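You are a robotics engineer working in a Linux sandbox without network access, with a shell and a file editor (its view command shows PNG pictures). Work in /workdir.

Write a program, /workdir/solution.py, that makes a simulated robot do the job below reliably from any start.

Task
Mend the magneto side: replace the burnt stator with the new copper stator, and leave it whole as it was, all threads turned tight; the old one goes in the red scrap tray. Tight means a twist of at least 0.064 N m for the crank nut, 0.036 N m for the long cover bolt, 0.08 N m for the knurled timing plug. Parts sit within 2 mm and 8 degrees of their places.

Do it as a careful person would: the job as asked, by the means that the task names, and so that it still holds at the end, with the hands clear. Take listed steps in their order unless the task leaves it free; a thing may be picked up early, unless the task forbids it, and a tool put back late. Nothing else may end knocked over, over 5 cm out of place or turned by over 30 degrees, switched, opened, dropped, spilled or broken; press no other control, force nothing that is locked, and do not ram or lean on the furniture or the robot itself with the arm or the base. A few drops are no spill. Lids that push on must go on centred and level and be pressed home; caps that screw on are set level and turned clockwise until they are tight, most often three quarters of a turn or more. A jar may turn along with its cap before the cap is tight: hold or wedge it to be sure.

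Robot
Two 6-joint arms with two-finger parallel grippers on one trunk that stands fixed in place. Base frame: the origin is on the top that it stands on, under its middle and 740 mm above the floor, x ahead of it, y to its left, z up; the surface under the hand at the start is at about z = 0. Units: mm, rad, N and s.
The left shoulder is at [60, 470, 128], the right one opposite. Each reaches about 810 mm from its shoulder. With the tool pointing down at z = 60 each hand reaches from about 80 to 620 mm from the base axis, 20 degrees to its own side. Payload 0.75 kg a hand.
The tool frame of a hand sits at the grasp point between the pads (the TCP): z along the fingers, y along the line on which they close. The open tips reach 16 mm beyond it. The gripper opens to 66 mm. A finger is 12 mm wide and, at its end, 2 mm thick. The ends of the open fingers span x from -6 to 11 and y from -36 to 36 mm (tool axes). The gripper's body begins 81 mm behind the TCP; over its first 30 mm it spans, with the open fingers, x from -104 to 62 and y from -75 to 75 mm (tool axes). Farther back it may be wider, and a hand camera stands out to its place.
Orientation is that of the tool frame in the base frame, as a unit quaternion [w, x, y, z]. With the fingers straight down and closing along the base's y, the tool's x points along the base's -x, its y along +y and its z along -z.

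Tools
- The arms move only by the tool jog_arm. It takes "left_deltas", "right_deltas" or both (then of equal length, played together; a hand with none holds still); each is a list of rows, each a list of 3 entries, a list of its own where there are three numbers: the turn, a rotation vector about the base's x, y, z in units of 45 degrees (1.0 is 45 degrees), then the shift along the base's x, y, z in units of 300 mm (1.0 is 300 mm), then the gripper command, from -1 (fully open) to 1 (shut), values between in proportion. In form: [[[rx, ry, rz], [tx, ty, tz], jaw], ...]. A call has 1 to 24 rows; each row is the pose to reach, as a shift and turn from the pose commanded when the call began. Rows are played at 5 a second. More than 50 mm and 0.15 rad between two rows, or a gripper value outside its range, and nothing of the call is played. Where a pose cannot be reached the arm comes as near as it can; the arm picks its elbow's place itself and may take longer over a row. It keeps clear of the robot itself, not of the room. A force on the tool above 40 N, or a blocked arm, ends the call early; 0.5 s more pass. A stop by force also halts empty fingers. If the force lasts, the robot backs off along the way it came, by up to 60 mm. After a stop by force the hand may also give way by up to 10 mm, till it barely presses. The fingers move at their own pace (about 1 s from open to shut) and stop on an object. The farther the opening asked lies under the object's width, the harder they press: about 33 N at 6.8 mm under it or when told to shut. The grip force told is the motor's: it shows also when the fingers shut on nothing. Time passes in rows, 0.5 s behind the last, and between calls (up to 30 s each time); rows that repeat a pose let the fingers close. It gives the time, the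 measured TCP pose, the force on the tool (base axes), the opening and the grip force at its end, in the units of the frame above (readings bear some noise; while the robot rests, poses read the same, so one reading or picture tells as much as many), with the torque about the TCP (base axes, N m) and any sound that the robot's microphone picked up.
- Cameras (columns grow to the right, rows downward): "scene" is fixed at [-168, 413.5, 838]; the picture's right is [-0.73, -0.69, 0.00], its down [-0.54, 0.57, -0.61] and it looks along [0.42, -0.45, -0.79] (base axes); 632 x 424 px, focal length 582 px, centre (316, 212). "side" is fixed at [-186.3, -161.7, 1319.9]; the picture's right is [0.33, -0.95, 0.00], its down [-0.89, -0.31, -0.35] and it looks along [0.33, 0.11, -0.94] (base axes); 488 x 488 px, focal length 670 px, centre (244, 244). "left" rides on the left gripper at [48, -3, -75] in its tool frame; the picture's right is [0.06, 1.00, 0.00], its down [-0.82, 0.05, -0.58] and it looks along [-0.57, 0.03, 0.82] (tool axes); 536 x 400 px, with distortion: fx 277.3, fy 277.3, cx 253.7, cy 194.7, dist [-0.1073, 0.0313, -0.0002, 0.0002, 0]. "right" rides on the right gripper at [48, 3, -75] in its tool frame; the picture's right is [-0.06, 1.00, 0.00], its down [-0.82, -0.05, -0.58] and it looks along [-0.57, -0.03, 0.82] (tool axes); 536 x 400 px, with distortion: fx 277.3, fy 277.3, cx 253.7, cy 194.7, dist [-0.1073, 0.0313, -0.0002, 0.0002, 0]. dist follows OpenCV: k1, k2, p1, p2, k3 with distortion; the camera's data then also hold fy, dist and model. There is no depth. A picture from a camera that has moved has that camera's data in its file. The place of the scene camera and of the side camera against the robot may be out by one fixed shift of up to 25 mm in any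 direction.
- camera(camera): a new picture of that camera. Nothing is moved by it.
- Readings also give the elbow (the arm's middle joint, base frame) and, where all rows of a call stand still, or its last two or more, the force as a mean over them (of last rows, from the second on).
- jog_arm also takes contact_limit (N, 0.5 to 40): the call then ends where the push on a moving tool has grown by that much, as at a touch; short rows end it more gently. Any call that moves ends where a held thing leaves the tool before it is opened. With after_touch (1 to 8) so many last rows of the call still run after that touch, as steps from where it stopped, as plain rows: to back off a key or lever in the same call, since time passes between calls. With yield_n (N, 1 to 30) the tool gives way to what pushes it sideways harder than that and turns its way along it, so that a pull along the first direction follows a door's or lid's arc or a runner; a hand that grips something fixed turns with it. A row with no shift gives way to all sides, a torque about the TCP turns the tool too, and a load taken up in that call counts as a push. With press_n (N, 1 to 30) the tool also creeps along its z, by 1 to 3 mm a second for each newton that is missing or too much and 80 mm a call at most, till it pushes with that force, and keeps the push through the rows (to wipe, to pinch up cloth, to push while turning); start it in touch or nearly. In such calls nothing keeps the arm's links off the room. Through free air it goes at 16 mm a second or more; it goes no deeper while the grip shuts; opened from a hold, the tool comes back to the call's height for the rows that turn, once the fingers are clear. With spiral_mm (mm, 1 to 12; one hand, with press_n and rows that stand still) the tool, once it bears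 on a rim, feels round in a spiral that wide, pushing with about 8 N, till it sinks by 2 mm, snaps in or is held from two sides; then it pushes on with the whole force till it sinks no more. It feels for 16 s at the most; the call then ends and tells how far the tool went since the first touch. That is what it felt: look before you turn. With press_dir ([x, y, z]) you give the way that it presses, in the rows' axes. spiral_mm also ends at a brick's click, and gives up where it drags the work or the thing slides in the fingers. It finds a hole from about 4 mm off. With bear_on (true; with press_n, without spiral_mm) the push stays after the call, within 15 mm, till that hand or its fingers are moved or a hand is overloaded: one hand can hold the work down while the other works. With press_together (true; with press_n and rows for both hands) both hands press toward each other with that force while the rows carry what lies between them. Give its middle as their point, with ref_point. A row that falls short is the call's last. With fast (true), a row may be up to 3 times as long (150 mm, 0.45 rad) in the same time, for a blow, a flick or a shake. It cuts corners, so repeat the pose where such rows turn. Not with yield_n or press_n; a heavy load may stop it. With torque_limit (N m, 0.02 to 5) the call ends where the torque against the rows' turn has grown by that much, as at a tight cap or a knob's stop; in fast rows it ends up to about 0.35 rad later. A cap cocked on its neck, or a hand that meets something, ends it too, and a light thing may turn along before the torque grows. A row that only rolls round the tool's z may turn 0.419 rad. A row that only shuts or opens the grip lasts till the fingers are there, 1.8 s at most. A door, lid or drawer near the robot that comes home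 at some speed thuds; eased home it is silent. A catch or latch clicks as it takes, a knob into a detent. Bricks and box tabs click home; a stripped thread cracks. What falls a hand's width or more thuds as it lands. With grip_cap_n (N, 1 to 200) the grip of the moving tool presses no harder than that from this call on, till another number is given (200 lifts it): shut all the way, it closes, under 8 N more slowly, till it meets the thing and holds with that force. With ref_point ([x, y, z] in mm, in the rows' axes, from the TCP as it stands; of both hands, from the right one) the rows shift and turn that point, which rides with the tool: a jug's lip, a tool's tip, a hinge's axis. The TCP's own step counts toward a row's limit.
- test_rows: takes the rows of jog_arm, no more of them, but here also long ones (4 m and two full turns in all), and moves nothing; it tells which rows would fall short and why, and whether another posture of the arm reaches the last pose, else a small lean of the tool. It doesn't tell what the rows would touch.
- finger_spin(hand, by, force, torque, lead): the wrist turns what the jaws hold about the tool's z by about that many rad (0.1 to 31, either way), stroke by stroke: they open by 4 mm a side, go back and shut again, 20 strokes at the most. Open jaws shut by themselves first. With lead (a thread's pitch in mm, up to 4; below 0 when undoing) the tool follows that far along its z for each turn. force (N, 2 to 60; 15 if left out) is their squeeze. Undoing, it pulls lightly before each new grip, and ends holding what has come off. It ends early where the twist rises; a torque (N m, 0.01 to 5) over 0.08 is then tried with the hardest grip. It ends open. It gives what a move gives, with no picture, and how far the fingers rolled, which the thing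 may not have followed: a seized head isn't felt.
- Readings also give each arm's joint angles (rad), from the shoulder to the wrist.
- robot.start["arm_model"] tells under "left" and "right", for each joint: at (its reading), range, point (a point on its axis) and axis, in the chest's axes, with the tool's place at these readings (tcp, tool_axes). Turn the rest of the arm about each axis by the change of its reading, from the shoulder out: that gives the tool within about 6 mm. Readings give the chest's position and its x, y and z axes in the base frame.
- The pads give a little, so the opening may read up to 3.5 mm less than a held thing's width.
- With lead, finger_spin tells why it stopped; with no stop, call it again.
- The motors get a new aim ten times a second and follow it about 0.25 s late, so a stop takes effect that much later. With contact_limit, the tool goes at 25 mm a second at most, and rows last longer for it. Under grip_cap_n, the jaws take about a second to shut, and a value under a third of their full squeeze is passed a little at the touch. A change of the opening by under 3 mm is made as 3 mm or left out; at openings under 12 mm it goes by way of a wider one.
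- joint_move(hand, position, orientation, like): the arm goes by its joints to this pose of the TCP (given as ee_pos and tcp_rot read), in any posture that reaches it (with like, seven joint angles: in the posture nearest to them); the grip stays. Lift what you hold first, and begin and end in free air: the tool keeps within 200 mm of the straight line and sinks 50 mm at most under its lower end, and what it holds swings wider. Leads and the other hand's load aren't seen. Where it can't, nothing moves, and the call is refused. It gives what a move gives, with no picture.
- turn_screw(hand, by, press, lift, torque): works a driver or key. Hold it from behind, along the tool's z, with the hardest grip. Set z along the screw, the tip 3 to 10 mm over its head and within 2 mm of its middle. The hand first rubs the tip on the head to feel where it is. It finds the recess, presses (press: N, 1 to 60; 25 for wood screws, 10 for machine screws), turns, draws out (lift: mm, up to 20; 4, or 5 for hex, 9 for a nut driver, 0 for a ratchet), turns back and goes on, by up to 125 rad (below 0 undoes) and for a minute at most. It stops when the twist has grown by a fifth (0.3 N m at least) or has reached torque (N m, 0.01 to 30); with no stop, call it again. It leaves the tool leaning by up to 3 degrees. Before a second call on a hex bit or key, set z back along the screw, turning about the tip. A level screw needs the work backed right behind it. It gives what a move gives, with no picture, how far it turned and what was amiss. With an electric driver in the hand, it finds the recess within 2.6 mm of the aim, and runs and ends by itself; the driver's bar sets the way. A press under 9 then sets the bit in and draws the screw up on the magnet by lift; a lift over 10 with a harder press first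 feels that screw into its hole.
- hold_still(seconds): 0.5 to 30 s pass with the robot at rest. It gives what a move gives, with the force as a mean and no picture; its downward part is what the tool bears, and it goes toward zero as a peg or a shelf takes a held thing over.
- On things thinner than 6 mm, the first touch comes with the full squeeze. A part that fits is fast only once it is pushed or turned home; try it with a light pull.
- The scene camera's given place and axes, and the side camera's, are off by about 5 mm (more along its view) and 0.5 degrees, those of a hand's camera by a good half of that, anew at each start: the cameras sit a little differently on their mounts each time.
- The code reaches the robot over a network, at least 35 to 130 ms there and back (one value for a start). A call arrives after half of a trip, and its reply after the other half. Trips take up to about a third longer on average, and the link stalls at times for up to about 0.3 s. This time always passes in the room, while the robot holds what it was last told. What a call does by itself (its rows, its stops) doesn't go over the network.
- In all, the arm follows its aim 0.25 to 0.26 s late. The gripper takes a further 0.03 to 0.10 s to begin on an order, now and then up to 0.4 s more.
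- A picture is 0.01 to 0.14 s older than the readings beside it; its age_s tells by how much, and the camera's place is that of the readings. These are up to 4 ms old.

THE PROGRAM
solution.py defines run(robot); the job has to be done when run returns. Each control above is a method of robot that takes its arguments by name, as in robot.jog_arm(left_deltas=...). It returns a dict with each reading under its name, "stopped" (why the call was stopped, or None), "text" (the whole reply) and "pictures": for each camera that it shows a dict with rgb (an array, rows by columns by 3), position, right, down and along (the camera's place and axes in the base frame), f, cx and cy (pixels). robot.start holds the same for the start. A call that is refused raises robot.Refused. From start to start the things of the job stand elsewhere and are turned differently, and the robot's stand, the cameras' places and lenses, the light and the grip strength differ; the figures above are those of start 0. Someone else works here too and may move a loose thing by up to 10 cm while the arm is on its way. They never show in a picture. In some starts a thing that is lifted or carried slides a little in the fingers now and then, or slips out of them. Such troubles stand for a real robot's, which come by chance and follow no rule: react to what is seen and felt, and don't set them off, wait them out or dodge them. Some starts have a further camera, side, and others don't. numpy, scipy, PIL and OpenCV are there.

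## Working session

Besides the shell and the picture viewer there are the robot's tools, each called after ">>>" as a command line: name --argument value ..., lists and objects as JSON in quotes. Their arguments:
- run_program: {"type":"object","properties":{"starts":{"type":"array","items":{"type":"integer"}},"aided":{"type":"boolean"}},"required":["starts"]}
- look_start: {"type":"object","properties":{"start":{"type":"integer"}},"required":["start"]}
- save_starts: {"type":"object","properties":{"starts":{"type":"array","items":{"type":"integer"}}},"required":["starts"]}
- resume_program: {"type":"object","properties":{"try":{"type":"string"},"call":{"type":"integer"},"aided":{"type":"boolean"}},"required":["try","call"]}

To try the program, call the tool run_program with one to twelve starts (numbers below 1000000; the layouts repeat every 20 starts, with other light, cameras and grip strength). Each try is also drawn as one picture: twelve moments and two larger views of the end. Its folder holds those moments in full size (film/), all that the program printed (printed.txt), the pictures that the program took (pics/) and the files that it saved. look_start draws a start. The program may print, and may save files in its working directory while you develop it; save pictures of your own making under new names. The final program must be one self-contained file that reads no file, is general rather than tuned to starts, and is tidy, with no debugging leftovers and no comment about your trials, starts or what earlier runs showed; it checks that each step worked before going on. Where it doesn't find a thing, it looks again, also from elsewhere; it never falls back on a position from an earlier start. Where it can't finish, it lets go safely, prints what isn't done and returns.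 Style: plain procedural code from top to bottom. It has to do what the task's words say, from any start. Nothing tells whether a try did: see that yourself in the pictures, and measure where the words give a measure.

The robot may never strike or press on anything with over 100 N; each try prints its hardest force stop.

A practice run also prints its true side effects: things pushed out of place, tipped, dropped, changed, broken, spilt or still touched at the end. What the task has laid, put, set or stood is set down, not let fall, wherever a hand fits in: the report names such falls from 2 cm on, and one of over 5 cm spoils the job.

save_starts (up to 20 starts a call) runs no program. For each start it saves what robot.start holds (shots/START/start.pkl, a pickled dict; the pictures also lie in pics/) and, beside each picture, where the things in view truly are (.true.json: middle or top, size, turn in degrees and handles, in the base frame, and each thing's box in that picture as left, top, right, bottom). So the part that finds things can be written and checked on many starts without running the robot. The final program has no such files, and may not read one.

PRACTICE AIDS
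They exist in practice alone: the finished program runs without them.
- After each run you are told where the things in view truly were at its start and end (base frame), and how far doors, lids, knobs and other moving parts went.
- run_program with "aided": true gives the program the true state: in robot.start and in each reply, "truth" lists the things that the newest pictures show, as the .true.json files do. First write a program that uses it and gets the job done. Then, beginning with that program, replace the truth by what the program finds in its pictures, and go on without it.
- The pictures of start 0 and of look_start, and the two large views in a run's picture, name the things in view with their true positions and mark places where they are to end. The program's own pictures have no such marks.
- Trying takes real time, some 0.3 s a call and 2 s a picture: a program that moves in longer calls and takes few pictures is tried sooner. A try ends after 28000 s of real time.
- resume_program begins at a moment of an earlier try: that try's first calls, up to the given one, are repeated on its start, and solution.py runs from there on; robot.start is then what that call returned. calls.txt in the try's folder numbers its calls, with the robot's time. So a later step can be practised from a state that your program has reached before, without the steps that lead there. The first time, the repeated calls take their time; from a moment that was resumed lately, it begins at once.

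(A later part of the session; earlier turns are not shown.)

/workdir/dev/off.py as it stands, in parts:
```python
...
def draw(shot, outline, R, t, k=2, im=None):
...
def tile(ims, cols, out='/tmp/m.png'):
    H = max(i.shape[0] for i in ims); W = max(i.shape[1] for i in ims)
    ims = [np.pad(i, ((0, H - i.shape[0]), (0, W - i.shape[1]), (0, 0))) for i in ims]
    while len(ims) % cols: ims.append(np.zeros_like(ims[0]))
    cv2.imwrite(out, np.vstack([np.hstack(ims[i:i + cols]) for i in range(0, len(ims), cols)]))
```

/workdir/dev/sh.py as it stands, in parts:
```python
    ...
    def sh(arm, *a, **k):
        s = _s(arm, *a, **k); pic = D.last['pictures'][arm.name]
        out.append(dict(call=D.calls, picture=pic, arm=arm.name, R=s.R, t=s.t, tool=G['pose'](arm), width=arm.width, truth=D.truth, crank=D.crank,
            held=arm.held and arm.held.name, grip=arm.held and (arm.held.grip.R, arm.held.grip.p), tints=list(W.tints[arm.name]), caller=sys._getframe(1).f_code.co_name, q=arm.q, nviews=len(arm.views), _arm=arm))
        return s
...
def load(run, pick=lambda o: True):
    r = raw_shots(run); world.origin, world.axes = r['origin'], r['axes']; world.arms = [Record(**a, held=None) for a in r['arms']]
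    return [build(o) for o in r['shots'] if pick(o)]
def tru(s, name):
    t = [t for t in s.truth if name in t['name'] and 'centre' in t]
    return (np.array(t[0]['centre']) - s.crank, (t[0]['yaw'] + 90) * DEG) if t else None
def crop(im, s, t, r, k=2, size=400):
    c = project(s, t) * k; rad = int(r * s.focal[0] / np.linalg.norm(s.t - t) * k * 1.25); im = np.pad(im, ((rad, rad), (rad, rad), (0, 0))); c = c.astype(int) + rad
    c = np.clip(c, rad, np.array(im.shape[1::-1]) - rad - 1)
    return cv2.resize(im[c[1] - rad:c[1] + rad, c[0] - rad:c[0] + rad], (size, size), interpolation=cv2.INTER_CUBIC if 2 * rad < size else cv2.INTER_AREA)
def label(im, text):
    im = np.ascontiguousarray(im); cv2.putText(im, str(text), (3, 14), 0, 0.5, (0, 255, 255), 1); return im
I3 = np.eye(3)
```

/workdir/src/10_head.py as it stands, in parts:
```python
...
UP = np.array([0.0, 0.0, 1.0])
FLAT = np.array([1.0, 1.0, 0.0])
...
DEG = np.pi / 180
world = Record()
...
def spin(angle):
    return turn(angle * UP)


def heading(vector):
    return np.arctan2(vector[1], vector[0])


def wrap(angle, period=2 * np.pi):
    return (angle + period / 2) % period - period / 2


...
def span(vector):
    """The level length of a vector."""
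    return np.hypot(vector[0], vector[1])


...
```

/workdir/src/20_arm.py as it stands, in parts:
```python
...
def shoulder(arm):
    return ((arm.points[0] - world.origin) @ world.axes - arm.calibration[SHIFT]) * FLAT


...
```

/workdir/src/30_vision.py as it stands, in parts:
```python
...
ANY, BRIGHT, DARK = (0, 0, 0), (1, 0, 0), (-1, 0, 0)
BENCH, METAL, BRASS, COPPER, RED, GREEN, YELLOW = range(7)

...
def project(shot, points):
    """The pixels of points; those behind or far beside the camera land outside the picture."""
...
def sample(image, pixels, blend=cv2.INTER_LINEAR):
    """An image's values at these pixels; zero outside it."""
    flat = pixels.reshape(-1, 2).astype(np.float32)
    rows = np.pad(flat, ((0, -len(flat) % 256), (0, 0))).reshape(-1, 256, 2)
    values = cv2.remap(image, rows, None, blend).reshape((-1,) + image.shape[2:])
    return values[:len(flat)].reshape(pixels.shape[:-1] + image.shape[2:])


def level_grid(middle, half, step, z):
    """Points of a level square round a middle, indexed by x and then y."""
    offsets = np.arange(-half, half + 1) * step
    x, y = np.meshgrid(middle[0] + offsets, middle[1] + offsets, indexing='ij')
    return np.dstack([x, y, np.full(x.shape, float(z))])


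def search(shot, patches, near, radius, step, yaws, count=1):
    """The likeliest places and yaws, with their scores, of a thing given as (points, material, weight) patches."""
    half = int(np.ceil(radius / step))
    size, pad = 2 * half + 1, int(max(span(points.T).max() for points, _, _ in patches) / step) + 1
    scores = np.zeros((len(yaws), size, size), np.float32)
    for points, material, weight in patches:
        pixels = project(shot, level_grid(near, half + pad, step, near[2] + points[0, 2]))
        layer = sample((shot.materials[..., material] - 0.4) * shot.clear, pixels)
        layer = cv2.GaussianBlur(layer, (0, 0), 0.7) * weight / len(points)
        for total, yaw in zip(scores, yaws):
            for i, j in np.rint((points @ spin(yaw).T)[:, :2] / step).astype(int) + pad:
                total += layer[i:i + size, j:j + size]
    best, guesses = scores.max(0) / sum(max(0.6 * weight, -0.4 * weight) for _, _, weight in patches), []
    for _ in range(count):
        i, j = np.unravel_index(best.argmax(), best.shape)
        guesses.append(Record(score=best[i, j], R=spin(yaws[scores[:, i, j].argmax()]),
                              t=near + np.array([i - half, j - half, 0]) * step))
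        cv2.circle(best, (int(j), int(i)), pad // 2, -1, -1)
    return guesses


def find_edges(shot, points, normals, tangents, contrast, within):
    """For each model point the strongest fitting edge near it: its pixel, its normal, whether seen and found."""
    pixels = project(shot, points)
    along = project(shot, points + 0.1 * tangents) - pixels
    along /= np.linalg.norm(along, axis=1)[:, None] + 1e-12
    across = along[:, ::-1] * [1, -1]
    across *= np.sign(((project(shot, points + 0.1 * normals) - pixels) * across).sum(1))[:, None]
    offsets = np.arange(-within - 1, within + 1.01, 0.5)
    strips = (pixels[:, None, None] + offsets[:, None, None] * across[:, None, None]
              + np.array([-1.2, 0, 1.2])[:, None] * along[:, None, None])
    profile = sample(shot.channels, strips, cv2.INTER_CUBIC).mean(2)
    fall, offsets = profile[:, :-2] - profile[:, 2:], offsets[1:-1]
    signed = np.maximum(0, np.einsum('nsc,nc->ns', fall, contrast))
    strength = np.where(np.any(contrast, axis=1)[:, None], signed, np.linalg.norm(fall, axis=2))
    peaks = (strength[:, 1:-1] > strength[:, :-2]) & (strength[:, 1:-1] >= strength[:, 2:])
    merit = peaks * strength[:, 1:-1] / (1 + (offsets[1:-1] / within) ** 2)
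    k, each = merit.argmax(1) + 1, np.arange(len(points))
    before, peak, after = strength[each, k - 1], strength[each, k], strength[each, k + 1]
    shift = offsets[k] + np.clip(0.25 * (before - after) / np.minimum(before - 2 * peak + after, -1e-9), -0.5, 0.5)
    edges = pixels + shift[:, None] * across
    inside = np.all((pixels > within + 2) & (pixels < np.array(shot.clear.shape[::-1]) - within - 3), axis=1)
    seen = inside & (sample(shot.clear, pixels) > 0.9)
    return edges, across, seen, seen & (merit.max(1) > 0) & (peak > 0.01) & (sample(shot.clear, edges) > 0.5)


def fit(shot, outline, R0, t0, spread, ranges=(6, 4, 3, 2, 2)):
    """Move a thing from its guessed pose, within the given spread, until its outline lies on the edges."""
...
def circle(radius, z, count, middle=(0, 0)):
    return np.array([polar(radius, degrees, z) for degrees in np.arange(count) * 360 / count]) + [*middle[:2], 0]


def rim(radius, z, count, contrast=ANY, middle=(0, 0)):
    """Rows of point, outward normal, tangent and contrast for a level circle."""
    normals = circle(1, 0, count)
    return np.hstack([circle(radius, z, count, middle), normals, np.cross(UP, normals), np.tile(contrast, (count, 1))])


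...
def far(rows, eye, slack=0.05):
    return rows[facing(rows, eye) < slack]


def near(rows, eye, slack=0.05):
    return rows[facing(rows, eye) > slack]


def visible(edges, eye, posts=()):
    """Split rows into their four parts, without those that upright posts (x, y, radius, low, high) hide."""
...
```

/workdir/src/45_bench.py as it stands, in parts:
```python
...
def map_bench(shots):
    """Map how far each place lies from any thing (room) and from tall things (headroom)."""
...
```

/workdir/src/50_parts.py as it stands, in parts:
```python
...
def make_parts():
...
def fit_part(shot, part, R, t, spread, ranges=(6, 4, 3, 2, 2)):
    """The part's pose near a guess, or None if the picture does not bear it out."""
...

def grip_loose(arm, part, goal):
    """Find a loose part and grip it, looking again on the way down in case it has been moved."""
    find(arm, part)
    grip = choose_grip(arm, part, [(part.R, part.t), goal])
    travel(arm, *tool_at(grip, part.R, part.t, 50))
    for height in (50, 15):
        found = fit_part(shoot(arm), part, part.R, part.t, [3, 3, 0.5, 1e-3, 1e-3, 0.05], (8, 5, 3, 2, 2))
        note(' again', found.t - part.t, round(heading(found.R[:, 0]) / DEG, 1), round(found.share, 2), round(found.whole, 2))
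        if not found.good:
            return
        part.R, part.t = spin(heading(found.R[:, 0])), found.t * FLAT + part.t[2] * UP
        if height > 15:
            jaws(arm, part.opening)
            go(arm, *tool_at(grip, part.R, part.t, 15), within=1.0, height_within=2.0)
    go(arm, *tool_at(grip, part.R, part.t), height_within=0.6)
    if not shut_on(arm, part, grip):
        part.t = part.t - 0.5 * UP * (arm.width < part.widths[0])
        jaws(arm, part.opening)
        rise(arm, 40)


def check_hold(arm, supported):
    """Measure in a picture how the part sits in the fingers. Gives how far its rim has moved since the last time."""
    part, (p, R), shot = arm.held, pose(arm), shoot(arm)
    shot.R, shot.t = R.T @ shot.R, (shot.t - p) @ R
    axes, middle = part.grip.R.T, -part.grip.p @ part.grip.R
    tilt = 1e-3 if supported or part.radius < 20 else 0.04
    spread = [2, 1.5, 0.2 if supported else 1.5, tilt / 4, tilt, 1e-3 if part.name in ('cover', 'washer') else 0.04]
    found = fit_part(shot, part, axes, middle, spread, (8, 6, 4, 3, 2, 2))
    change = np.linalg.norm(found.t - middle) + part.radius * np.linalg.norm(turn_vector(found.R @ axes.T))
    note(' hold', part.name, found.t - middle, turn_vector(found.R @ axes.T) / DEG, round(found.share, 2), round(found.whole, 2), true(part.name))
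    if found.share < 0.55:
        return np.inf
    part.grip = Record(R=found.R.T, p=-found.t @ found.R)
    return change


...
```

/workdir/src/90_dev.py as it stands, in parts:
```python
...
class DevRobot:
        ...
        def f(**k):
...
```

View /tmp/m.png

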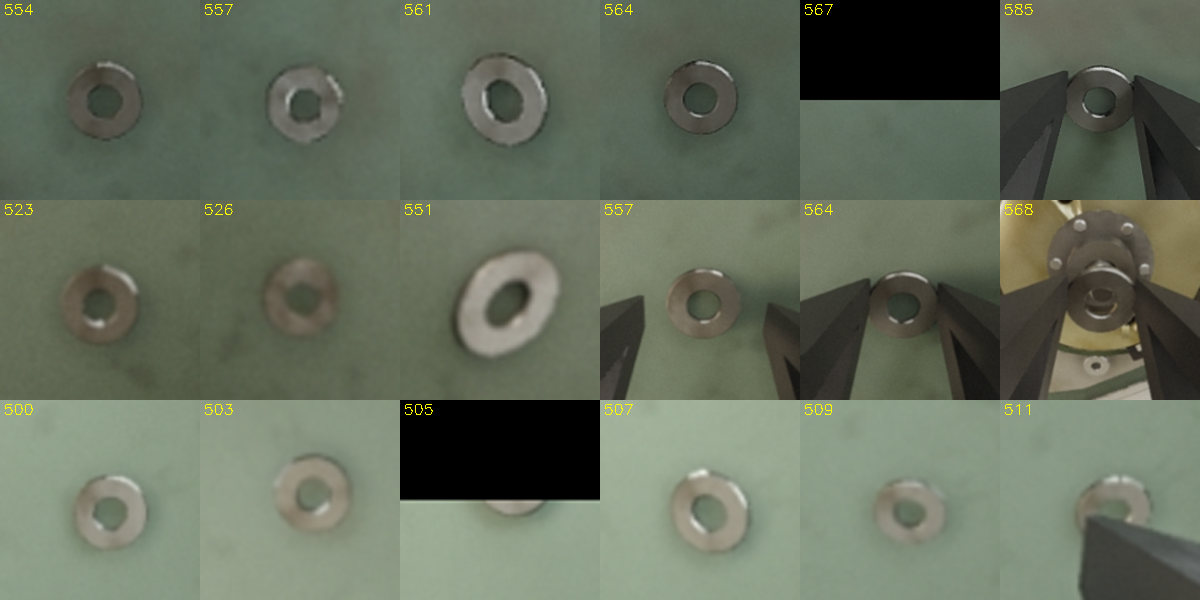

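```bash
cd /workdir; cat > /tmp/w/u2.py <<'EOF'
exec(open('/workdir/dev/sh.py').read())
ims=[]
for r in ('034_start16','034_start2','034_start3'):
    shots=load(r,lambda o:o.get('survey'))
    G=level_grid(np.zeros(2),300,2.5,0); rgb,w=0,1e-9
    for s in shots:
        px=project(s,G); sh=sample(s.clear,px)*(s.t[2]/np.linalg.norm(G-s.t,axis=2))**10
        rgb,w=rgb+sample(s.rgb.astype(np.float32),px)*sh[...,None],w+sh
    im=np.clip(rgb/w[...,None]*1.2,0,255).astype(np.uint8)[:,:,::-1].copy()
    map_bench(shots)
    for m,c in ((world.headroom<1,(0,0,255)),(world.headroom<140,(0,255,255)),(world.room<1,(255,0,0))):
        cs,_=cv2.findContours(cv2.resize(m.astype(np.uint8),im.shape[:2],interpolation=0),cv2.RETR_LIST,cv2.CHAIN_APPROX_NONE); cv2.drawContours(im,cs,-1,c,1)
    for a in world.arms: cv2.circle(im,tuple((shoulder(a)[1::-1]/2.5+300).astype(int).tolist()),int(500/2.5),(255,255,255),1)
    ims.append(cv2.resize(im[130:540][::-1,::-1],None,fx=1.1,fy=1.1))
tile(ims,2)
EOF
timeout 550 python /tmp/w/u2.py
```

```text
(no output)
```

View /tmp/m.png

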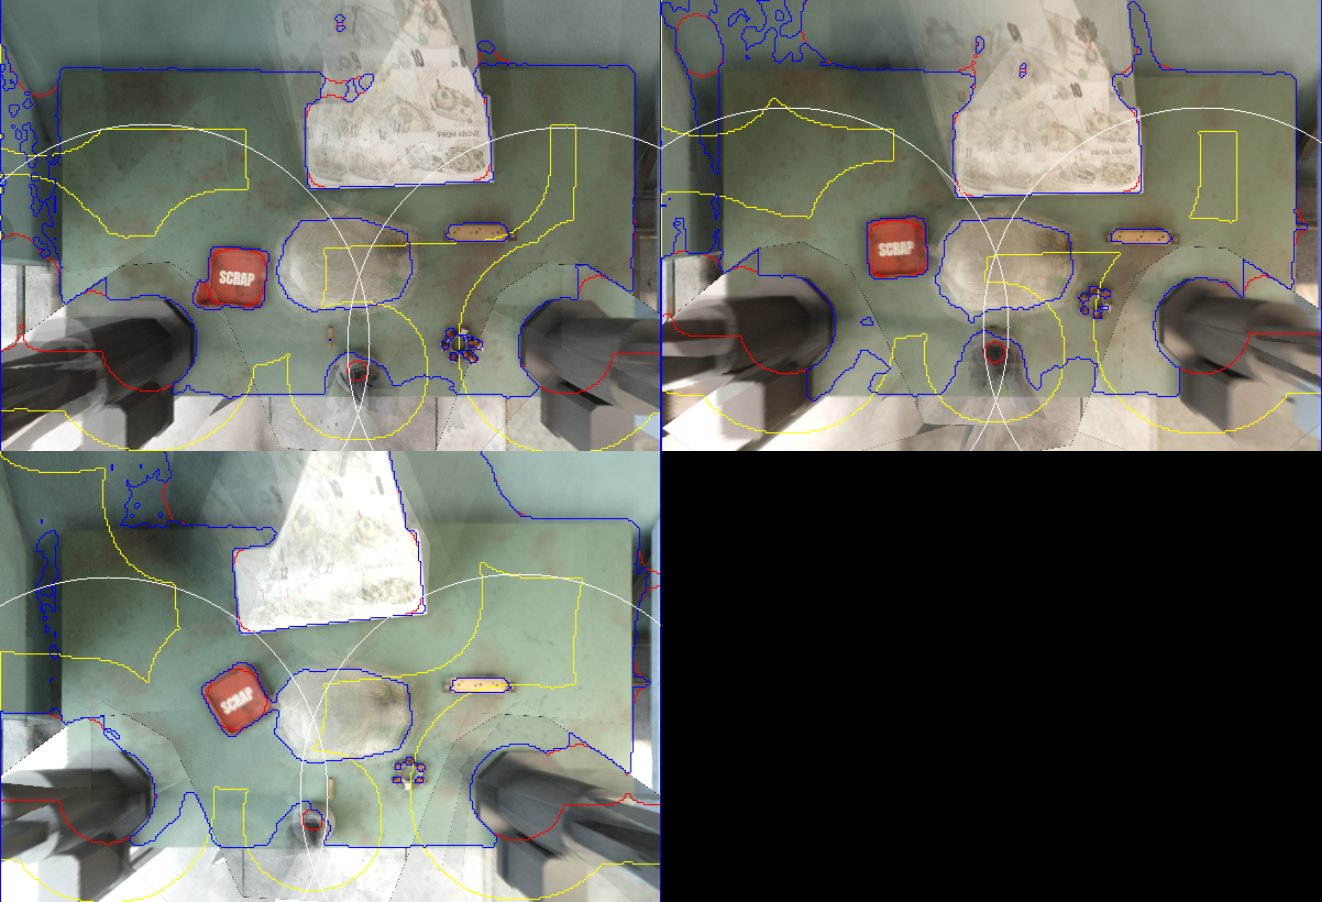

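```bash
cd /workdir; cat > dev/rd.py <<'EOF'
import sys,pickle,numpy as np
np.set_printoptions(precision=1,suppress=True,linewidth=200)
run,arm,a,b=sys.argv[1],sys.argv[2],int(sys.argv[3]),int(sys.argv[4]); name=sys.argv[5] if len(sys.argv)>5 else None
with open(f'/workdir/runs/{run}/rec.pkl','rb') as f:
    for i in range(b+1):
        try: n,k,r=pickle.load(f)
        except EOFError: break
        if i>=a and 'refused' not in r:
            t=[(np.round(t['centre']).astype(int).tolist(),round(t['yaw']),round(t['tilt'])) for t in r.get('truth',[]) if name and name in t['name'] and 'centre' in t]
            if arm+'_ee_pos' in r: print(i,n,len(k.get(arm+'_deltas',[])),r['clock'],np.array(r[arm+'_ee_pos']),'F',np.array(r[arm+'_force']),'w',r[arm+'_grip_width'],r[arm+'_grip_force'],(r['stopped'] or '')[:40],*t)
            else: print(i,n,*t)
EOF
python dev/rd.py 034_start3 right 339 349 flywheel; python dev/rd.py 034_start3 right 363 368 flywheel;  python dev/rd.py 034_start3 right 473 480 flywheel; python dev/rd.py 034_start16 left 583 590 washer;  python dev/rd.py 034_start16 left 55 60 bolt
```

```text
339 jog_arm 4 594.8 [241.1 -37.8 100. ] F [-0.9 -1.5  0.6] w 44.0 0.1  ([245, -40, 75], -90, 0)
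340 jog_arm 1 596.0 [242.1 -37.2 100.1] F [-0.7 -3.4  0.2] w 27.3 33.2  ([245, -40, 75], -90, 0)
341 jog_arm 4 597.4 [242.2 -36.7 108.9] F [  2.5   4.9 -10.6] w 27.3 33.2  ([245, -40, 84], -90, 0)
342 jog_arm 4 598.8 [241.9 -36.2 127.4] F [ 4.9 11.9 -7.3] w 27.3 33.1  ([245, -39, 102], -90, 0)
343 jog_arm 5 600.4 [241.2 -36.3 156.8] F [ -0.1  -0.4 -11.6] w 27.3 33.1  ([245, -40, 132], -90, 0)
344 jog_arm 3 601.5 [242.  -36.7 157.9] F [ -0.3  -1.4 -10.3] w 27.3 33.1  ([246, -40, 133], -90, 0)
345 jog_arm 3 602.8 [242.6 -36.4 171.1] F [ 0.1  1.8 -9. ] w 27.3 32.7  ([246, -40, 146], -90, 0)
346 jog_arm 17 606.8 [ 324.7 -527.7  173.8] F [-8.7  3.1 -7.7] w 27.3 32.4  ([320, -529, 148], -90, 1)
347 jog_arm 6 608.7 [ 326.8 -530.    61.7] F [-0.8  0.1 -1.4] w 0.0 23.1 stopped in row 6 (right hand): the held  ([322, -571, 19], -55, 0)
348 joint_move 0 609.5 [ 326.6 -529.9   61.8] F [-1.2  1.1 -4.7] w 0.0 23.4  ([322, -571, 19], -55, 0)
349 joint_move 0 610.3 [ 326.6 -529.9   61.8] F [-6.4  0.7 -1.7] w 0.0 23.2  ([322, -571, 19], -55, 0)
363 jog_arm 4 626.4 [ 326.7 -573.2   44.9] F [1.6 0.1 0.6] w 44.0 0.0  ([322, -571, 19], -55, 0)
364 jog_arm 1 627.4 [ 326.6 -573.3   44.9] F [-3.2  1.7  0. ] w 28.5 32.9  ([322, -571, 19], -55, 0)
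365 camera ([322, -571, 19], -55, 0)
366 jog_arm 8 629.7 [ 328.4 -572.6  172.1] F [ 7.  -3.9 -5.9] w 28.5 32.7  ([324, -571, 146], -55, 0)
367 jog_arm 9 632.1 [ 324.9 -531.3  172.6] F [ 6.1 -2.5 -5. ] w 28.5 32.8  ([322, -530, 146], -90, 1)
368 jog_arm 6 633.9 [ 323.5 -532.8   58.6] F [-0.1  1.  -3.4] w 28.5 32.3  ([321, -530, 33], -90, 0)
473 jog_arm 4 787.5 [ 325.7 -529.8   44.4] F [-4.3  0.3 -1.6] w 44.0 0.2  ([322, -530, 19], -90, 0)
474 jog_arm 1 788.7 [ 325.6 -530.3   44.5] F [0.4 0.7 0.7] w 27.3 33.3  ([322, -530, 19], -90, 0)
475 camera ([322, -530, 19], -90, 0)
476 jog_arm 8 791.0 [ 327.  -528.8  171.7] F [ 2.9 -1.2 -9.8] w 27.3 33.1  ([323, -530, 146], -90, 0)
477 jog_arm 17 795.0 [239.  -37.4 163.2] F [ -6.7 -14.4  -9. ] w 27.3 32.8  ([243, -40, 134], -90, 0)
478 camera ([243, -40, 134], -90, 0)
479 jog_arm 3 796.4 [240.6 -39.  145.2] F [-1.5 -3.5 -3.6] w 27.3 32.7  ([244, -42, 116], -91, 0)
480 jog_arm 4 797.8 [240.8 -37.  145.5] F [ 2.8  6.1 -4.2] w 27.3 33.2  ([245, -40, 116], -91, 1)
583 jog_arm 4 985.1 [365.7 499.3  17. ] F [-2.5 -0.2 -0.7] w 35.6 0.0  ([366, 499, 2], -95, 0)
584 jog_arm 1 986.2 [365.9 498.6  17. ] F [-2.8 -1.   0.1] w 22.1 32.9  ([367, 498, 2], -85, 0)
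585 camera ([367, 498, 2], -85, 0)
586 jog_arm 8 988.6 [366.7 500.4 144.8] F [ 2.3  0.4 -3.3] w 22.1 32.8  ([368, 499, 130], -85, 0)
587 jog_arm 12 991.7 [424. 237. 144.] F [-8.7  5.4 -3.9] w 22.1 33.7  ([425, 239, 129], -62, 0)
588 jog_arm 10 993.1 [345.2 156.9 139. ] F [ 0.9 -2.4 -1.4] w 0.0 26.2 stopped in row 4 (left hand): the held t ([430, 201, 57], -34, 0)
589 joint_move 0 993.9 [345.3 157.  139. ] F [ 0.8  0.1 -0.5] w 0.0 25.5  ([430, 201, 57], -34, 0)
590 joint_move 0 994.8 [345.3 157.  139.1] F [ 0.4 -0.5 -1.1] w 0.0 25.7  ([430, 201, 57], -34, 0)
55 jog_arm 3 77.6 [242.5 136.6 150.7] F [-1.   1.6  2.1] w 20.7 0.1  ([316, 22, 88], -90, 0) ([242, 140, 88], -90, 0) ([177, 18, 88], -90, 0)
56 jog_arm 3 78.8 [242.8 136.1 135.7] F [ 0.5 -0.7  2.9] w 20.7 0.1  ([316, 22, 88], -90, 0) ([242, 140, 88], -90, 0) ([177, 18, 88], -90, 0)
57 jog_arm 1 80.3 [244.3 135.8 135.3] F [-0.3  1.9  2.1] w 9.0 20.9  ([316, 22, 88], -90, 0) ([242, 140, 88], -90, 0) ([177, 18, 88], -90, 0)
58 jog_arm 14 82.3 [250.2 142.2 134.5] F [ 1.3 -2.   1. ] w 0.0 25.7 stopped in row 4 (left hand): the held t ([316, 22, 88], -90, 0) ([242, 140, 88], -90, 0) ([177, 18, 88], -90, 0)
59 joint_move 0 83.2 [250.2 142.3 134.5] F [ 0.9 -1.6  1.2] w 0.0 25.7  ([316, 22, 88], -90, 0) ([242, 140, 88], -90, 0) ([177, 18, 88], -90, 0)
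60 jog_arm 1 84.4 [250.2 142.2 134.5] F [ 1.7  1.  -0.8] w 20.0 0.1  ([316, 22, 88], -90, 0) ([242, 140, 88], -90, 0) ([177, 18, 88], -90, 0)
```

```bash
cd /workdir; python - <<'EOF'
import re
p='src/30_vision.py'; s=open(p).read()
a=s.index('def search('); b=s.index('def find_edges(')
s=s[:a]+'''def edge_field(shot, pixels):
    """The direction of the edge at each of a grid of pixels, as a complex number of twice its angle."""
    image = sample(shot.channels, pixels)
    slope = cv2.Sobel(image, -1, 0, 1, scale=0.25) + 1j * cv2.Sobel(image, -1, 1, 0, scale=0.25)
    field = (slope ** 2).sum(2) / ((np.abs(slope) ** 2).sum(2) + 0.02 ** 2)
    return field * cv2.erode(sample(shot.clear, pixels), np.ones((3, 3)))


def search(shot, patches, near, radius, step, yaws, count=1):
    """The likeliest places and yaws, with their scores, of a thing given as (rows, material, weight) patches."""
    half = int(np.ceil(radius / step))
    size, pad = 2 * half + 1, int(max(span(rows.T).max() for rows, _, _ in patches) / step) + 1
    scores, full = np.zeros((len(yaws), size, size), np.float32), 0
    for rows, material, weight in patches:
        pixels = project(shot, level_grid(near, half + pad, step, near[2] + rows[0, 2]))
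        if material == EDGES:
            layer = edge_field(shot, pixels)
        else:
            layer = cv2.GaussianBlur(sample((shot.materials[..., material] - 0.4) * shot.clear, pixels), (0, 0), 0.7)
        layer, full = layer * weight / len(rows), full + max(0.6 * weight, -0.4 * weight)
        for total, yaw in zip(scores, yaws):
            for row, (i, j) in zip(rows, np.rint((rows[:, :3] @ spin(yaw).T)[:, :2] / step).astype(int) + pad):
                window = layer[i:i + size, j:j + size]
                total += (window * np.exp(-2j * (heading(row[3:]) + yaw))).real if material == EDGES else window
    best, guesses = scores.max(0) / full, []
    for _ in range(count):
        i, j = np.unravel_index(best.argmax(), best.shape)
        guesses.append(Record(score=best[i, j], R=spin(yaws[scores[:, i, j].argmax()]),
                              t=near + np.array([i - half, j - half, 0]) * step))
        cv2.circle(best, (int(j), int(i)), pad // 2, -1, -1)
    return guesses


'''+s[b:]
s=s.replace("GREEN, YELLOW = range(7)","GREEN, YELLOW, EDGES = range(8)")
open(p,'w').write(s)
EOF
cat > /tmp/w/u3.py <<'EOF'
exec(open('/workdir/dev/sh.py').read())
P={'washer':[(rim(12.4,2,30),EDGES,2),(rim(5.4,2,14),EDGES,1)],'nut':[(rim(9.3,10,24),EDGES,1),(rim(5.3,11,14),EDGES,1)]}
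parts=make_parts()
for r in ('034_start16','034_start2','034_start3'):
  S=load(r, lambda o:o['call']>480 and o['caller']=='look_at')[:16]
  for name in P:
    for s in S:
        w=tru(s,name)
        if w is None or w[0][2]>20 or sample(s.clear,project(s,circle(13,0,8)+w[0])).min()<1: continue
        t0=time.time(); g=search(s,P[name],w[0]*FLAT+[33.3,-20.6,0],150,1.25,[0],4); dt=time.time()-t0
        part=getattr(parts,name)
        fs=[max((fit_part(s,part,spin(y),x.t,[5,5,1,1e-3,1e-3,.15]) for y in part.yaws),key=lambda f:f.count) for x in g]
        print(r,name,s.call,'d%d'%np.linalg.norm(s.t-w[0]),' | '.join('%.2f e%d s%.2f'%(x.score,span(x.t-w[0]),f.share) for x,f in zip(g,fs)),'%.2fs'%dt)
EOF
timeout 550 python /tmp/w/u3.py
```

```text
034_start16 washer 554 d243 1.39 e0 s1.00 | 0.60 e150 s0.21 | 0.54 e162 s0.16 | 0.50 e6 s1.00 0.03s
034_start16 washer 557 d332 1.35 e0 s1.00 | 1.25 e74 s0.57 | 0.58 e80 s0.57 | 0.47 e76 s0.55 0.03s
034_start16 washer 561 d278 1.45 e1 s1.00 | 0.58 e7 s1.00 | 0.51 e5 s0.98 | 0.45 e7 s1.00 0.03s
034_start16 washer 575 d353 1.52 e1 s1.00 | 1.26 e60 s0.52 | 0.54 e63 s0.50 | 0.48 e8 s1.00 0.03s
034_start16 nut 557 d332 1.54 e1 s0.95 | 1.01 e73 s0.69 | 0.57 e4 s0.95 | 0.56 e78 s0.66 0.02s
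034_start16 nut 575 d332 1.58 e1 s0.94 | 1.16 e58 s0.46 | 0.65 e64 s0.67 | 0.59 e4 s0.94 0.03s
034_start16 nut 611 d267 1.43 e1 s0.98 | 1.01 e149 s0.62 | 1.00 e185 s0.56 | 0.78 e159 s0.47 0.02s
034_start2 washer 523 d237 1.34 e0 s1.00 | 0.74 e159 s0.18 | 0.61 e161 s0.18 | 0.53 e167 s0.20 0.02s
034_start2 washer 526 d326 1.33 e0 s1.00 | 1.24 e78 s0.40 | 0.50 e78 s0.45 | 0.47 e83 s0.50 0.02s
034_start2 washer 530 d271 1.44 e2 s0.98 | 0.65 e4 s0.98 | 0.51 e7 s0.98 | 0.42 e179 s0.83 0.02s
034_start2 washer 534 d299 1.29 e77 s0.48 | 1.22 e2 s1.00 | 0.89 e159 s0.36 | 0.52 e173 s0.23 0.02s
034_start2 washer 536 d271 1.34 e0 s1.00 | 0.89 e144 s0.29 | 0.76 e156 s0.29 | 0.61 e136 s0.29 0.02s
034_start2 washer 551 d316 1.54 e2 s0.96 | 0.83 e181 s0.18 | 0.73 e175 s0.05 | 0.65 e4 s0.96 0.03s
034_start2 washer 586 d233 1.35 e1 s1.00 | 0.59 e161 s0.23 | 0.53 e168 s0.09 | 0.49 e139 s0.12 0.03s
034_start2 washer 589 d323 1.29 e77 s0.43 | 1.28 e1 s1.00 | 0.50 e78 s0.41 | 0.50 e76 s0.41 0.03s
034_start2 nut 526 d322 1.44 e0 s0.93 | 0.80 e75 s0.57 | 0.66 e5 s0.92 | 0.49 e72 s0.63 0.02s
034_start2 nut 532 d276 1.40 e2 s0.98 | 0.90 e134 s0.58 | 0.85 e127 s0.58 | 0.81 e75 s0.54 0.02s
034_start2 nut 534 d265 1.28 e2 s0.92 | 0.98 e3 s0.58 | 0.78 e177 s0.59 | 0.75 e204 s0.52 0.02s
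034_start2 nut 589 d319 1.49 e0 s0.95 | 0.98 e77 s0.58 | 0.67 e5 s0.95 | 0.65 e73 s0.52 0.02s
034_start3 washer 500 d247 1.39 e4 s1.00 | 0.63 e9 s1.00 | 0.63 e164 s0.09 | 0.57 e173 s0.11 0.02s
034_start3 washer 503 d337 1.30 e3 s1.00 | 0.74 e8 s1.00 | 0.49 e10 s1.00 | 0.49 e3 s1.00 0.02s
034_start3 washer 507 d285 1.37 e2 s1.00 | 0.66 e8 s1.00 | 0.65 e9 s1.00 | 0.54 e165 s0.11 0.02s
034_start3 washer 509 d314 1.41 e3 s1.00 | 0.51 e187 s0.27 | 0.45 e9 s1.00 | 0.43 e176 s0.20 0.02s
034_start3 washer 519 d325 1.42 e2 s0.96 | 0.61 e8 s0.96 | 0.58 e8 s0.96 | 0.54 e7 s0.96 0.02s
034_start3 washer 524 d333 1.34 e2 s1.00 | 0.56 e8 s1.00 | 0.56 e5 s1.00 | 0.45 e7 s1.00 0.02s
```

```bash
cd /workdir; sed -i 's/cv2.circle(best, (int(j), int(i)), pad \/\/ 2, -1, -1)/cv2.circle(best, (int(j), int(i)), int(12 \/ step), -1, -1)/' src/30_vision.py; cat > /tmp/w/u4.py <<'EOF'
exec(open('/workdir/dev/sh.py').read())
parts=make_parts()
def edge_patches(outline, eye):
    rows = np.hstack(outline(eye)[:2]); levels = np.round(rows[:, 2] / 4)
    return [(rows[levels == level], EDGES, np.mean(levels == level)) for level in np.unique(levels)]
for r in ('034_start16','034_start2','034_start3'):
  S=load(r, lambda o:o['call']>340 and o['caller']=='look_at')[:22]
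  for name,tn,yaws,step in (('cover','magneto cover',[0],2),('flywheel','flywheel',[0],2),('copper','copper',np.arange(0,60,5),1.5),('burnt','burnt',np.arange(0,60,5),1.5),('nut','nut',[0,20,40],1.25),('washer','washer',[0],1.25)):
    n=0
    for s in S:
        w=tru(s,tn); part=getattr(parts,name)
        if w is None or w[0][2]>40 or sample(s.clear,project(s,circle(part.radius,0,16)+w[0])).mean()<0.7 or n>2: continue
        n+=1; c=w[0]*FLAT-(spin(w[1])@[-1,9,0] if name=='cover' else 0); near_=c+[33.3,-20.6,4*(name=='burnt')]
        t0=time.time(); g=search(s,edge_patches(part.outline,np.array([0,0,999.]) if 0 else s.t-near_),near_,150,step,np.array(yaws)*DEG,3); dt=time.time()-t0
        print(r,name,s.call,'d%d'%np.linalg.norm(s.t-w[0]),' | '.join('%.2f e%d'%(x.score*.6,span(x.t-c)) for x in g),'y%d'%(wrap(heading(g[0].R[:,0])-w[1],60*DEG)/DEG),'%.2fs'%dt)
EOF
timeout 550 python /tmp/w/u4.py
```

```text
034_start16 cover 600 d355 0.75 e1 | 0.45 e10 | 0.32 e56 y0 0.02s
034_start16 cover 603 d252 0.75 e0 | 0.34 e38 | 0.29 e14 y0 0.02s
034_start16 cover 611 d282 0.37 e0 | 0.23 e26 | 0.20 e134 y0 0.02s
034_start16 flywheel 442 d512 0.49 e5 | 0.33 e181 | 0.26 e175 y-1 0.02s
034_start16 flywheel 453 d516 0.50 e5 | 0.26 e93 | 0.25 e226 y-1 0.02s
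034_start16 flywheel 503 d256 0.81 e0 | 0.25 e143 | 0.24 e13 y-1 0.02s
034_start16 copper 442 d258 0.71 e2 | 0.16 e25 | 0.16 e22 y-3 0.18s
034_start16 copper 453 d259 0.74 e2 | 0.17 e27 | 0.15 e24 y-3 0.18s
034_start16 burnt 442 d639 0.31 e5 | 0.24 e29 | 0.23 e20 y0 0.18s
034_start16 nut 442 d833 0.30 e129 | 0.27 e182 | 0.25 e72 y19 0.04s
034_start16 nut 453 d836 0.30 e123 | 0.29 e143 | 0.28 e181 y-20 0.04s
034_start16 nut 557 d332 0.90 e1 | 0.57 e74 | 0.25 e173 y0 0.04s
034_start16 washer 442 d867 0.32 e9 | 0.25 e145 | 0.21 e89 y9 0.03s
034_start16 washer 453 d871 0.35 e139 | 0.27 e9 | 0.24 e9 y9 0.03s
034_start16 washer 554 d243 0.82 e0 | 0.36 e151 | 0.31 e163 y9 0.03s
034_start2 cover 436 d699 0.37 e1 | 0.24 e12 | 0.24 e79 y0 0.02s
034_start2 cover 536 d263 0.34 e2 | 0.26 e14 | 0.21 e61 y0 0.02s
034_start2 cover 549 d237 0.87 e1 | 0.26 e11 | 0.21 e15 y0 0.02s
034_start2 flywheel 436 d519 0.59 e5 | 0.26 e188 | 0.25 e173 y0 0.02s
034_start2 flywheel 476 d246 0.80 e1 | 0.21 e25 | 0.21 e30 y0 0.02s
034_start2 copper 436 d264 0.75 e1 | 0.22 e127 | 0.18 e140 y0 0.18s
034_start2 burnt 476 d309 0.51 e1 | 0.21 e26 | 0.20 e21 y2 0.18s
034_start2 nut 436 d787 0.34 e193 | 0.32 e189 | 0.30 e114 y-20 0.04s
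034_start2 nut 526 d322 0.77 e1 | 0.45 e75 | 0.16 e107 y0 0.04s
034_start2 nut 532 d276 0.81 e2 | 0.48 e132 | 0.45 e77 y0 0.04s
034_start2 washer 436 d844 0.28 e142 | 0.24 e2 | 0.22 e117 y10 0.03s
034_start2 washer 523 d237 0.78 e0 | 0.46 e158 | 0.28 e167 y10 0.03s
034_start2 washer 526 d326 0.80 e0 | 0.72 e78 | 0.13 e27 y10 0.03s
034_start3 cover 519 d240 0.76 e4 | 0.26 e39 | 0.26 e8 y0 0.02s
034_start3 cover 521 d296 0.87 e3 | 0.36 e9 | 0.31 e22 y0 0.02s
034_start3 flywheel 355 d266 0.52 e4 | 0.20 e112 | 0.18 e44 y24 0.02s
034_start3 flywheel 465 d260 0.84 e3 | 0.20 e151 | 0.19 e17 y0 0.02s
034_start3 copper 423 d271 0.69 e0 | 0.19 e148 | 0.19 e26 y-1 0.18s
034_start3 washer 355 d334 0.77 e3 | 0.56 e107 | 0.37 e75 y-7 0.03s
034_start3 washer 465 d333 0.80 e4 | 0.61 e118 | 0.33 e78 y-7 0.03s
034_start3 washer 500 d247 0.83 e3 | 0.36 e164 | 0.35 e172 y-7 0.03s
```

```bash
cd /workdir; cat > /tmp/w/u5.py <<'EOF'
exec(open('/workdir/dev/sh.py').read())
parts=make_parts(); W=parts.washer
def w_any(eye):
    return visible([far(rim(12.4, 2.4, 36), eye), near(rim(12.4, 0.3, 36), eye), far(rim(5.4, 0.3, 20), eye), near(rim(5.4, 2.4, 20), eye)], eye)
def w_top(eye):
    return visible([rim(12.2, 2.6, 36), rim(5.5, 2.6, 20)], eye)
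ims=[]
for r in ('034_start16','034_start2'):
  for s in load(r, lambda o:o['call']>550 and o['caller'] in ('grip_loose','check_hold'))[:22]:
    w=tru(s,'washer'); p,R=s.tool
    if w is None or span(w[0]-p)>20: continue
    t=w[0]-1.5*UP
    if s.held: t=p-15.7*UP
    out=[]
    for o in (washer_outline,w_any,w_top):
        f=fit(s,o,I3,t,[2,2,2,1e-3,1e-3,1e-3],(8,6,4,3,2,2)); out.append('%s s%.2f'%(f.t-t,f.share))
        if s.held and len(ims)<18: ims.append(label(crop(draw(s,o,f.R,f.t,3),s,t,16,3,200),s.call))
    print(r,s.call,s.caller,'z%.1f'%p[2],*out)
tile(ims,6)
EOF
timeout 550 python /tmp/w/u5.py; grep -n "shut washer\|down washer" runs/034_start2/log.txt | cut -c1-100
```

```text
034_start16 564 grip_loose z66.7 [-0.41  0.1  -1.91] s0.95 [-1.25  0.61  1.66] s0.76 [-1.55  0.43  0.35] s0.96
034_start16 578 grip_loose z67.2 [-0.47  0.1  -1.22] s0.93 [-0.5   0.02 -1.61] s0.80 [-1.38  0.38  0.47] s0.96
034_start16 581 grip_loose z33.1 [-0.23  0.05 -1.55] s0.80 [-0.73  0.13 -0.3 ] s0.62 [-1.92  0.42  0.99] s0.91
034_start16 585 check_hold z17.5 [ 2.74 -0.81 -2.4 ] s0.68 [ 1.66 -0.38 -0.64] s0.80 [ 0.83 -0.07  0.63] s0.91
034_start2 554 grip_loose z70.4 [ 0.97 -0.13  1.16] s0.93 [ 0.91 -0.25  1.23] s0.80 [0.03 0.16 2.87] s0.95
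034_start2 557 grip_loose z35.6 [0.99 0.48 1.99] s0.89 [0.77 0.31 2.12] s0.80 [-0.29  0.74  4.  ] s0.86
034_start2 564 check_hold z20.0 [ 1.47 -0.46 -2.09] s0.64 [ 1.23 -0.6  -1.62] s0.66 [-0.53  0.27  1.  ] s0.98
034_start2 568 check_hold z133.6 [ 0.68 -0.19  0.91] s0.16 [ 1.19 -0.59 -1.86] s0.69 [ 1.73 -0.85 -2.64] s0.76
034_start2 617 grip_loose z66.8 [1.63 0.11 1.17] s0.96 [ 1.84 -0.1   0.08] s0.80 [0.92 0.4  2.34] s0.95
034_start2 620 grip_loose z31.8 [2.08 0.68 1.88] s0.88 [1.9  0.61 1.65] s0.82 [0.84 1.27 3.92] s0.98
034_start2 635 check_hold z19.1 [-0.62  0.43 -1.97] s0.78 [-0.74  0.46 -1.61] s0.69 [-2.41  1.37  1.13] s0.93
034_start2 639 check_hold z134.9 [-1.54  0.84  1.29] s0.16 [ 0.49 -0.42 -4.12] s0.51 [-0.23  0.2  -2.84] s0.82
034_start2 687 grip_loose z67.3 [1.85 0.58 1.91] s0.95 [2.1  0.25 0.14] s0.82 [1.34 0.68 2.28] s0.88
034_start2 691 grip_loose z32.1 [2.03 0.77 1.82] s0.86 [2.05 0.6  1.12] s0.68 [0.91 1.28 3.41] s0.96
034_start2 706 check_hold z19.4 [-0.72  0.52 -1.36] s0.80 [-0.48  0.28 -1.71] s0.62 [-2.39  1.35  1.5 ] s0.87
034_start2 710 check_hold z135.0 [-1.67  1.05  2.01] s0.14 [ 1.43 -0.8  -5.12] s0.67 [-0.27  0.16 -2.39] s0.70
034_start2 759 grip_loose z67.3 [1.54 0.26 1.6 ] s0.93 [ 1.89 -0.02 -0.19] s0.84 [0.75 0.59 2.7 ] s0.93
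034_start2 762 grip_loose z32.8 [1.62 0.58 1.86] s0.84 [1.55 0.53 1.4 ] s0.77 [0.6  1.02 3.34] s0.93
034_start2 777 check_hold z19.3 [-0.62  0.5  -1.46] s0.69 [-0.61  0.34 -1.48] s0.64 [-2.35  1.33  1.38] s0.86
034_start2 781 check_hold z134.2 [-0.68  0.65 -0.86] s0.15 [ 1.49 -0.62 -5.37] s0.70 [-0.37  0.14 -2.37] s0.72
034_start2 831 grip_loose z67.3 [ 1.82 -0.45  1.05] s0.93 [ 1.66 -0.58  0.77] s0.73 [ 1.24 -0.37  1.73] s0.89
034_start2 835 grip_loose z32.3 [ 2.19 -0.15  1.31] s0.86 [ 1.75 -0.01  1.93] s0.75 [1.02 0.25 2.94] s0.86
034_start2 850 check_hold z19.0 [-1.51  0.69 -1.33] s0.80 [-1.35  0.56 -1.52] s0.63 [-2.94  1.43  0.98] s0.89
034_start2 854 check_hold z133.1 [-2.07  1.32  1.39] s0.17 [ 0.82 -0.42 -5.47] s0.71 [-0.84  0.58 -2.58] s0.72
034_start2 904 grip_loose z66.9 [ 1.1  -0.1   1.38] s0.96 [ 1.25 -0.38  0.37] s0.84 [0.41 0.1  2.42] s0.96
034_start2 907 grip_loose z33.0 [1.17 0.28 1.79] s0.91 [1.19 0.23 1.74] s0.68 [0.05 0.74 3.64] s0.93
44:[343 595] shut washer 22.1 [ -0.23   0.13 111.13] T[0, -1, 96] y-10 t1
46:[353 611] down washer 3.1 T[210, 434, 2] y-10 t0
129:[563 907] shut washer 22.3 [212.33 434.49  19.98] T[212, 434, 2] y2 t1
132:[576 928] down washer 3.1 T[209, 434, 2] y-4 t0
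175:[634 1004] shut washer 22.9 [212.43 433.5   19.13] T[210, 434, 2] y-4 t0
178:[646 1024] down washer 2.5 T[211, 434, 2] y0 t0
222:[705 1100] shut washer 23.2 [213.65 434.84  19.39] T[211, 435, 2] y0 t0
225:[718 1122] down washer 2.6 T[210, 435, 2] y3 t0
269:[776 1197] shut washer 23.6 [212.96 435.1   19.34] T[211, 435, 2] y3 t0
272:[790 1220] down washer 2.8 T[210, 434, 2] y7 t0
315:[849 1296] shut washer 23.4 [214.15 434.29  18.98] T[211, 434, 2] y7 t0
318:[863 1318] down washer 2.6 T[211, 435, 2] y4 t0
362:[921 1393] shut washer 23.4 [213.84 435.34  19.26] T[211, 435, 2] y3 t0
365:[934 1415] down washer 2.6 T[210, 435, 2] y6 t0
408:[993 1490] shut washer 23.7 [212.85 435.4   19.18] T[211, 435, 2] y6 t0
411:[1007 1513] down washer 2.7 T[210, 434, 2] y8 t0
```

View /tmp/m.png

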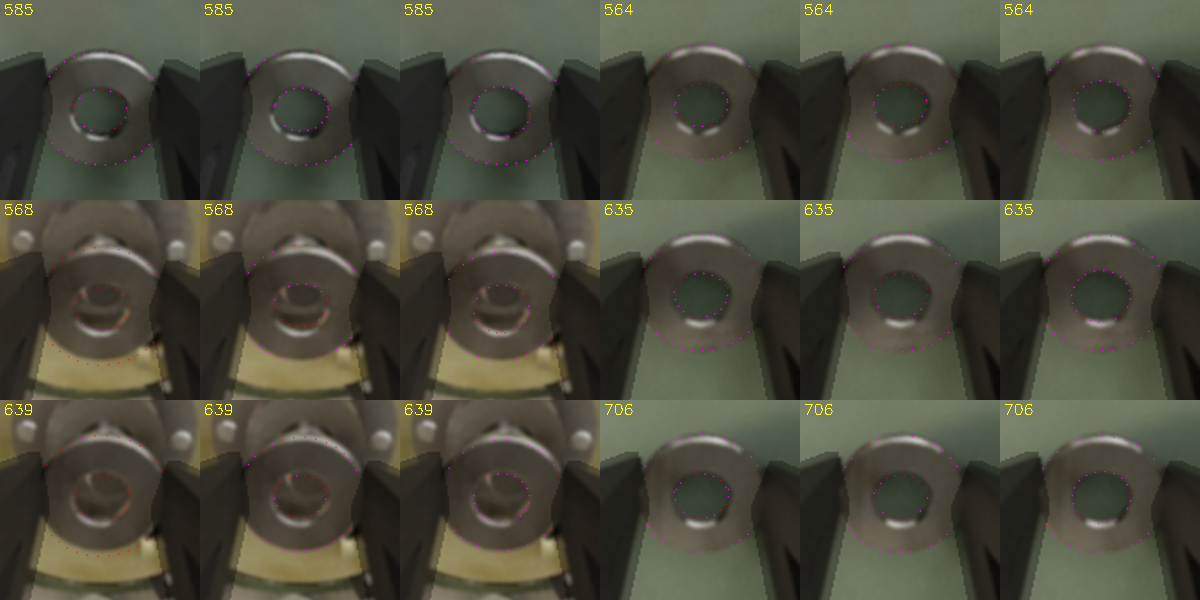

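```bash
cd /workdir; cat > /tmp/w/u6.py <<'EOF'
exec(open('/workdir/dev/sh.py').read())
parts=make_parts(); W=parts.washer
def w_top(eye):
    return visible([rim(12.2, 2.6, 36), rim(5.5, 2.6, 20)], eye)
S=load('034_start2', lambda o:o['call']>550 and o['caller'] in ('check_hold',))
for a,b in zip(S[::2],S[1::2]):
    p,R=a.tool; out=[]
    for o in (washer_outline,w_top):
        f=fit(a,o,I3,p-15.7*UP,[2,2,.1,1e-3,1e-3,1e-3],(8,6,4,3,2,2)); out.append('%s s%.2f'%((f.t-p)@R,f.share))
    p,R=b.tool; f=fit(b,w_top,I3,p-15.7*UP,[2,2,.1,1e-3,1e-3,1e-3],(8,6,4,3,2,2))
    print(a.call,*out,'| over',(f.t-p)@R,round(f.share,2),'true',(tru(b,'washer')[0]-1.5*UP-p)@R)
EOF
timeout 550 python /tmp/w/u6.py
```

```text
564 [-0.55 -0.01 15.73] s0.68 [ 0.13  0.09 15.67] s0.89 | over [ 0.18  0.03 15.66] 0.73 true [-0.97  0.17 17.09]
635 [ 1.9  -0.05 15.73] s0.69 [ 2.34 -0.16 15.66] s0.86 | over [ 1.79 -0.21 15.74] 0.53 true [ 2.03 -0.26 16.43]
706 [ 1.72 -0.09 15.72] s0.69 [ 2.17 -0.2  15.65] s0.78 | over [ 1.66 -0.04 15.74] 0.49 true [ 1.08 -0.28 16.45]
777 [ 1.58  0.07 15.71] s0.69 [ 2.21 -0.18 15.65] s0.78 | over [ 1.38 -0.33 15.72] 0.57 true [ 1.86 -0.06 16.69]
850 [ 2.4  -0.16 15.73] s0.72 [ 2.97 -0.15 15.66] s0.78 | over [ 1.93 -0.1  15.71] 0.58 true [ 2.57  0.11 16.6 ]
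922 [ 1.26  0.02 15.72] s0.67 [ 1.92 -0.14 15.66] s0.85 | over [ 1.31 -0.33 15.73] 0.59 true [ 0.58  0.07 16.66]
994 [ 1.28  0.06 15.73] s0.73 [ 1.99 -0.29 15.66] s0.78 | over [ 1.34 -0.58 15.73] 0.56 true [ 1.97  0.07 16.71]
```

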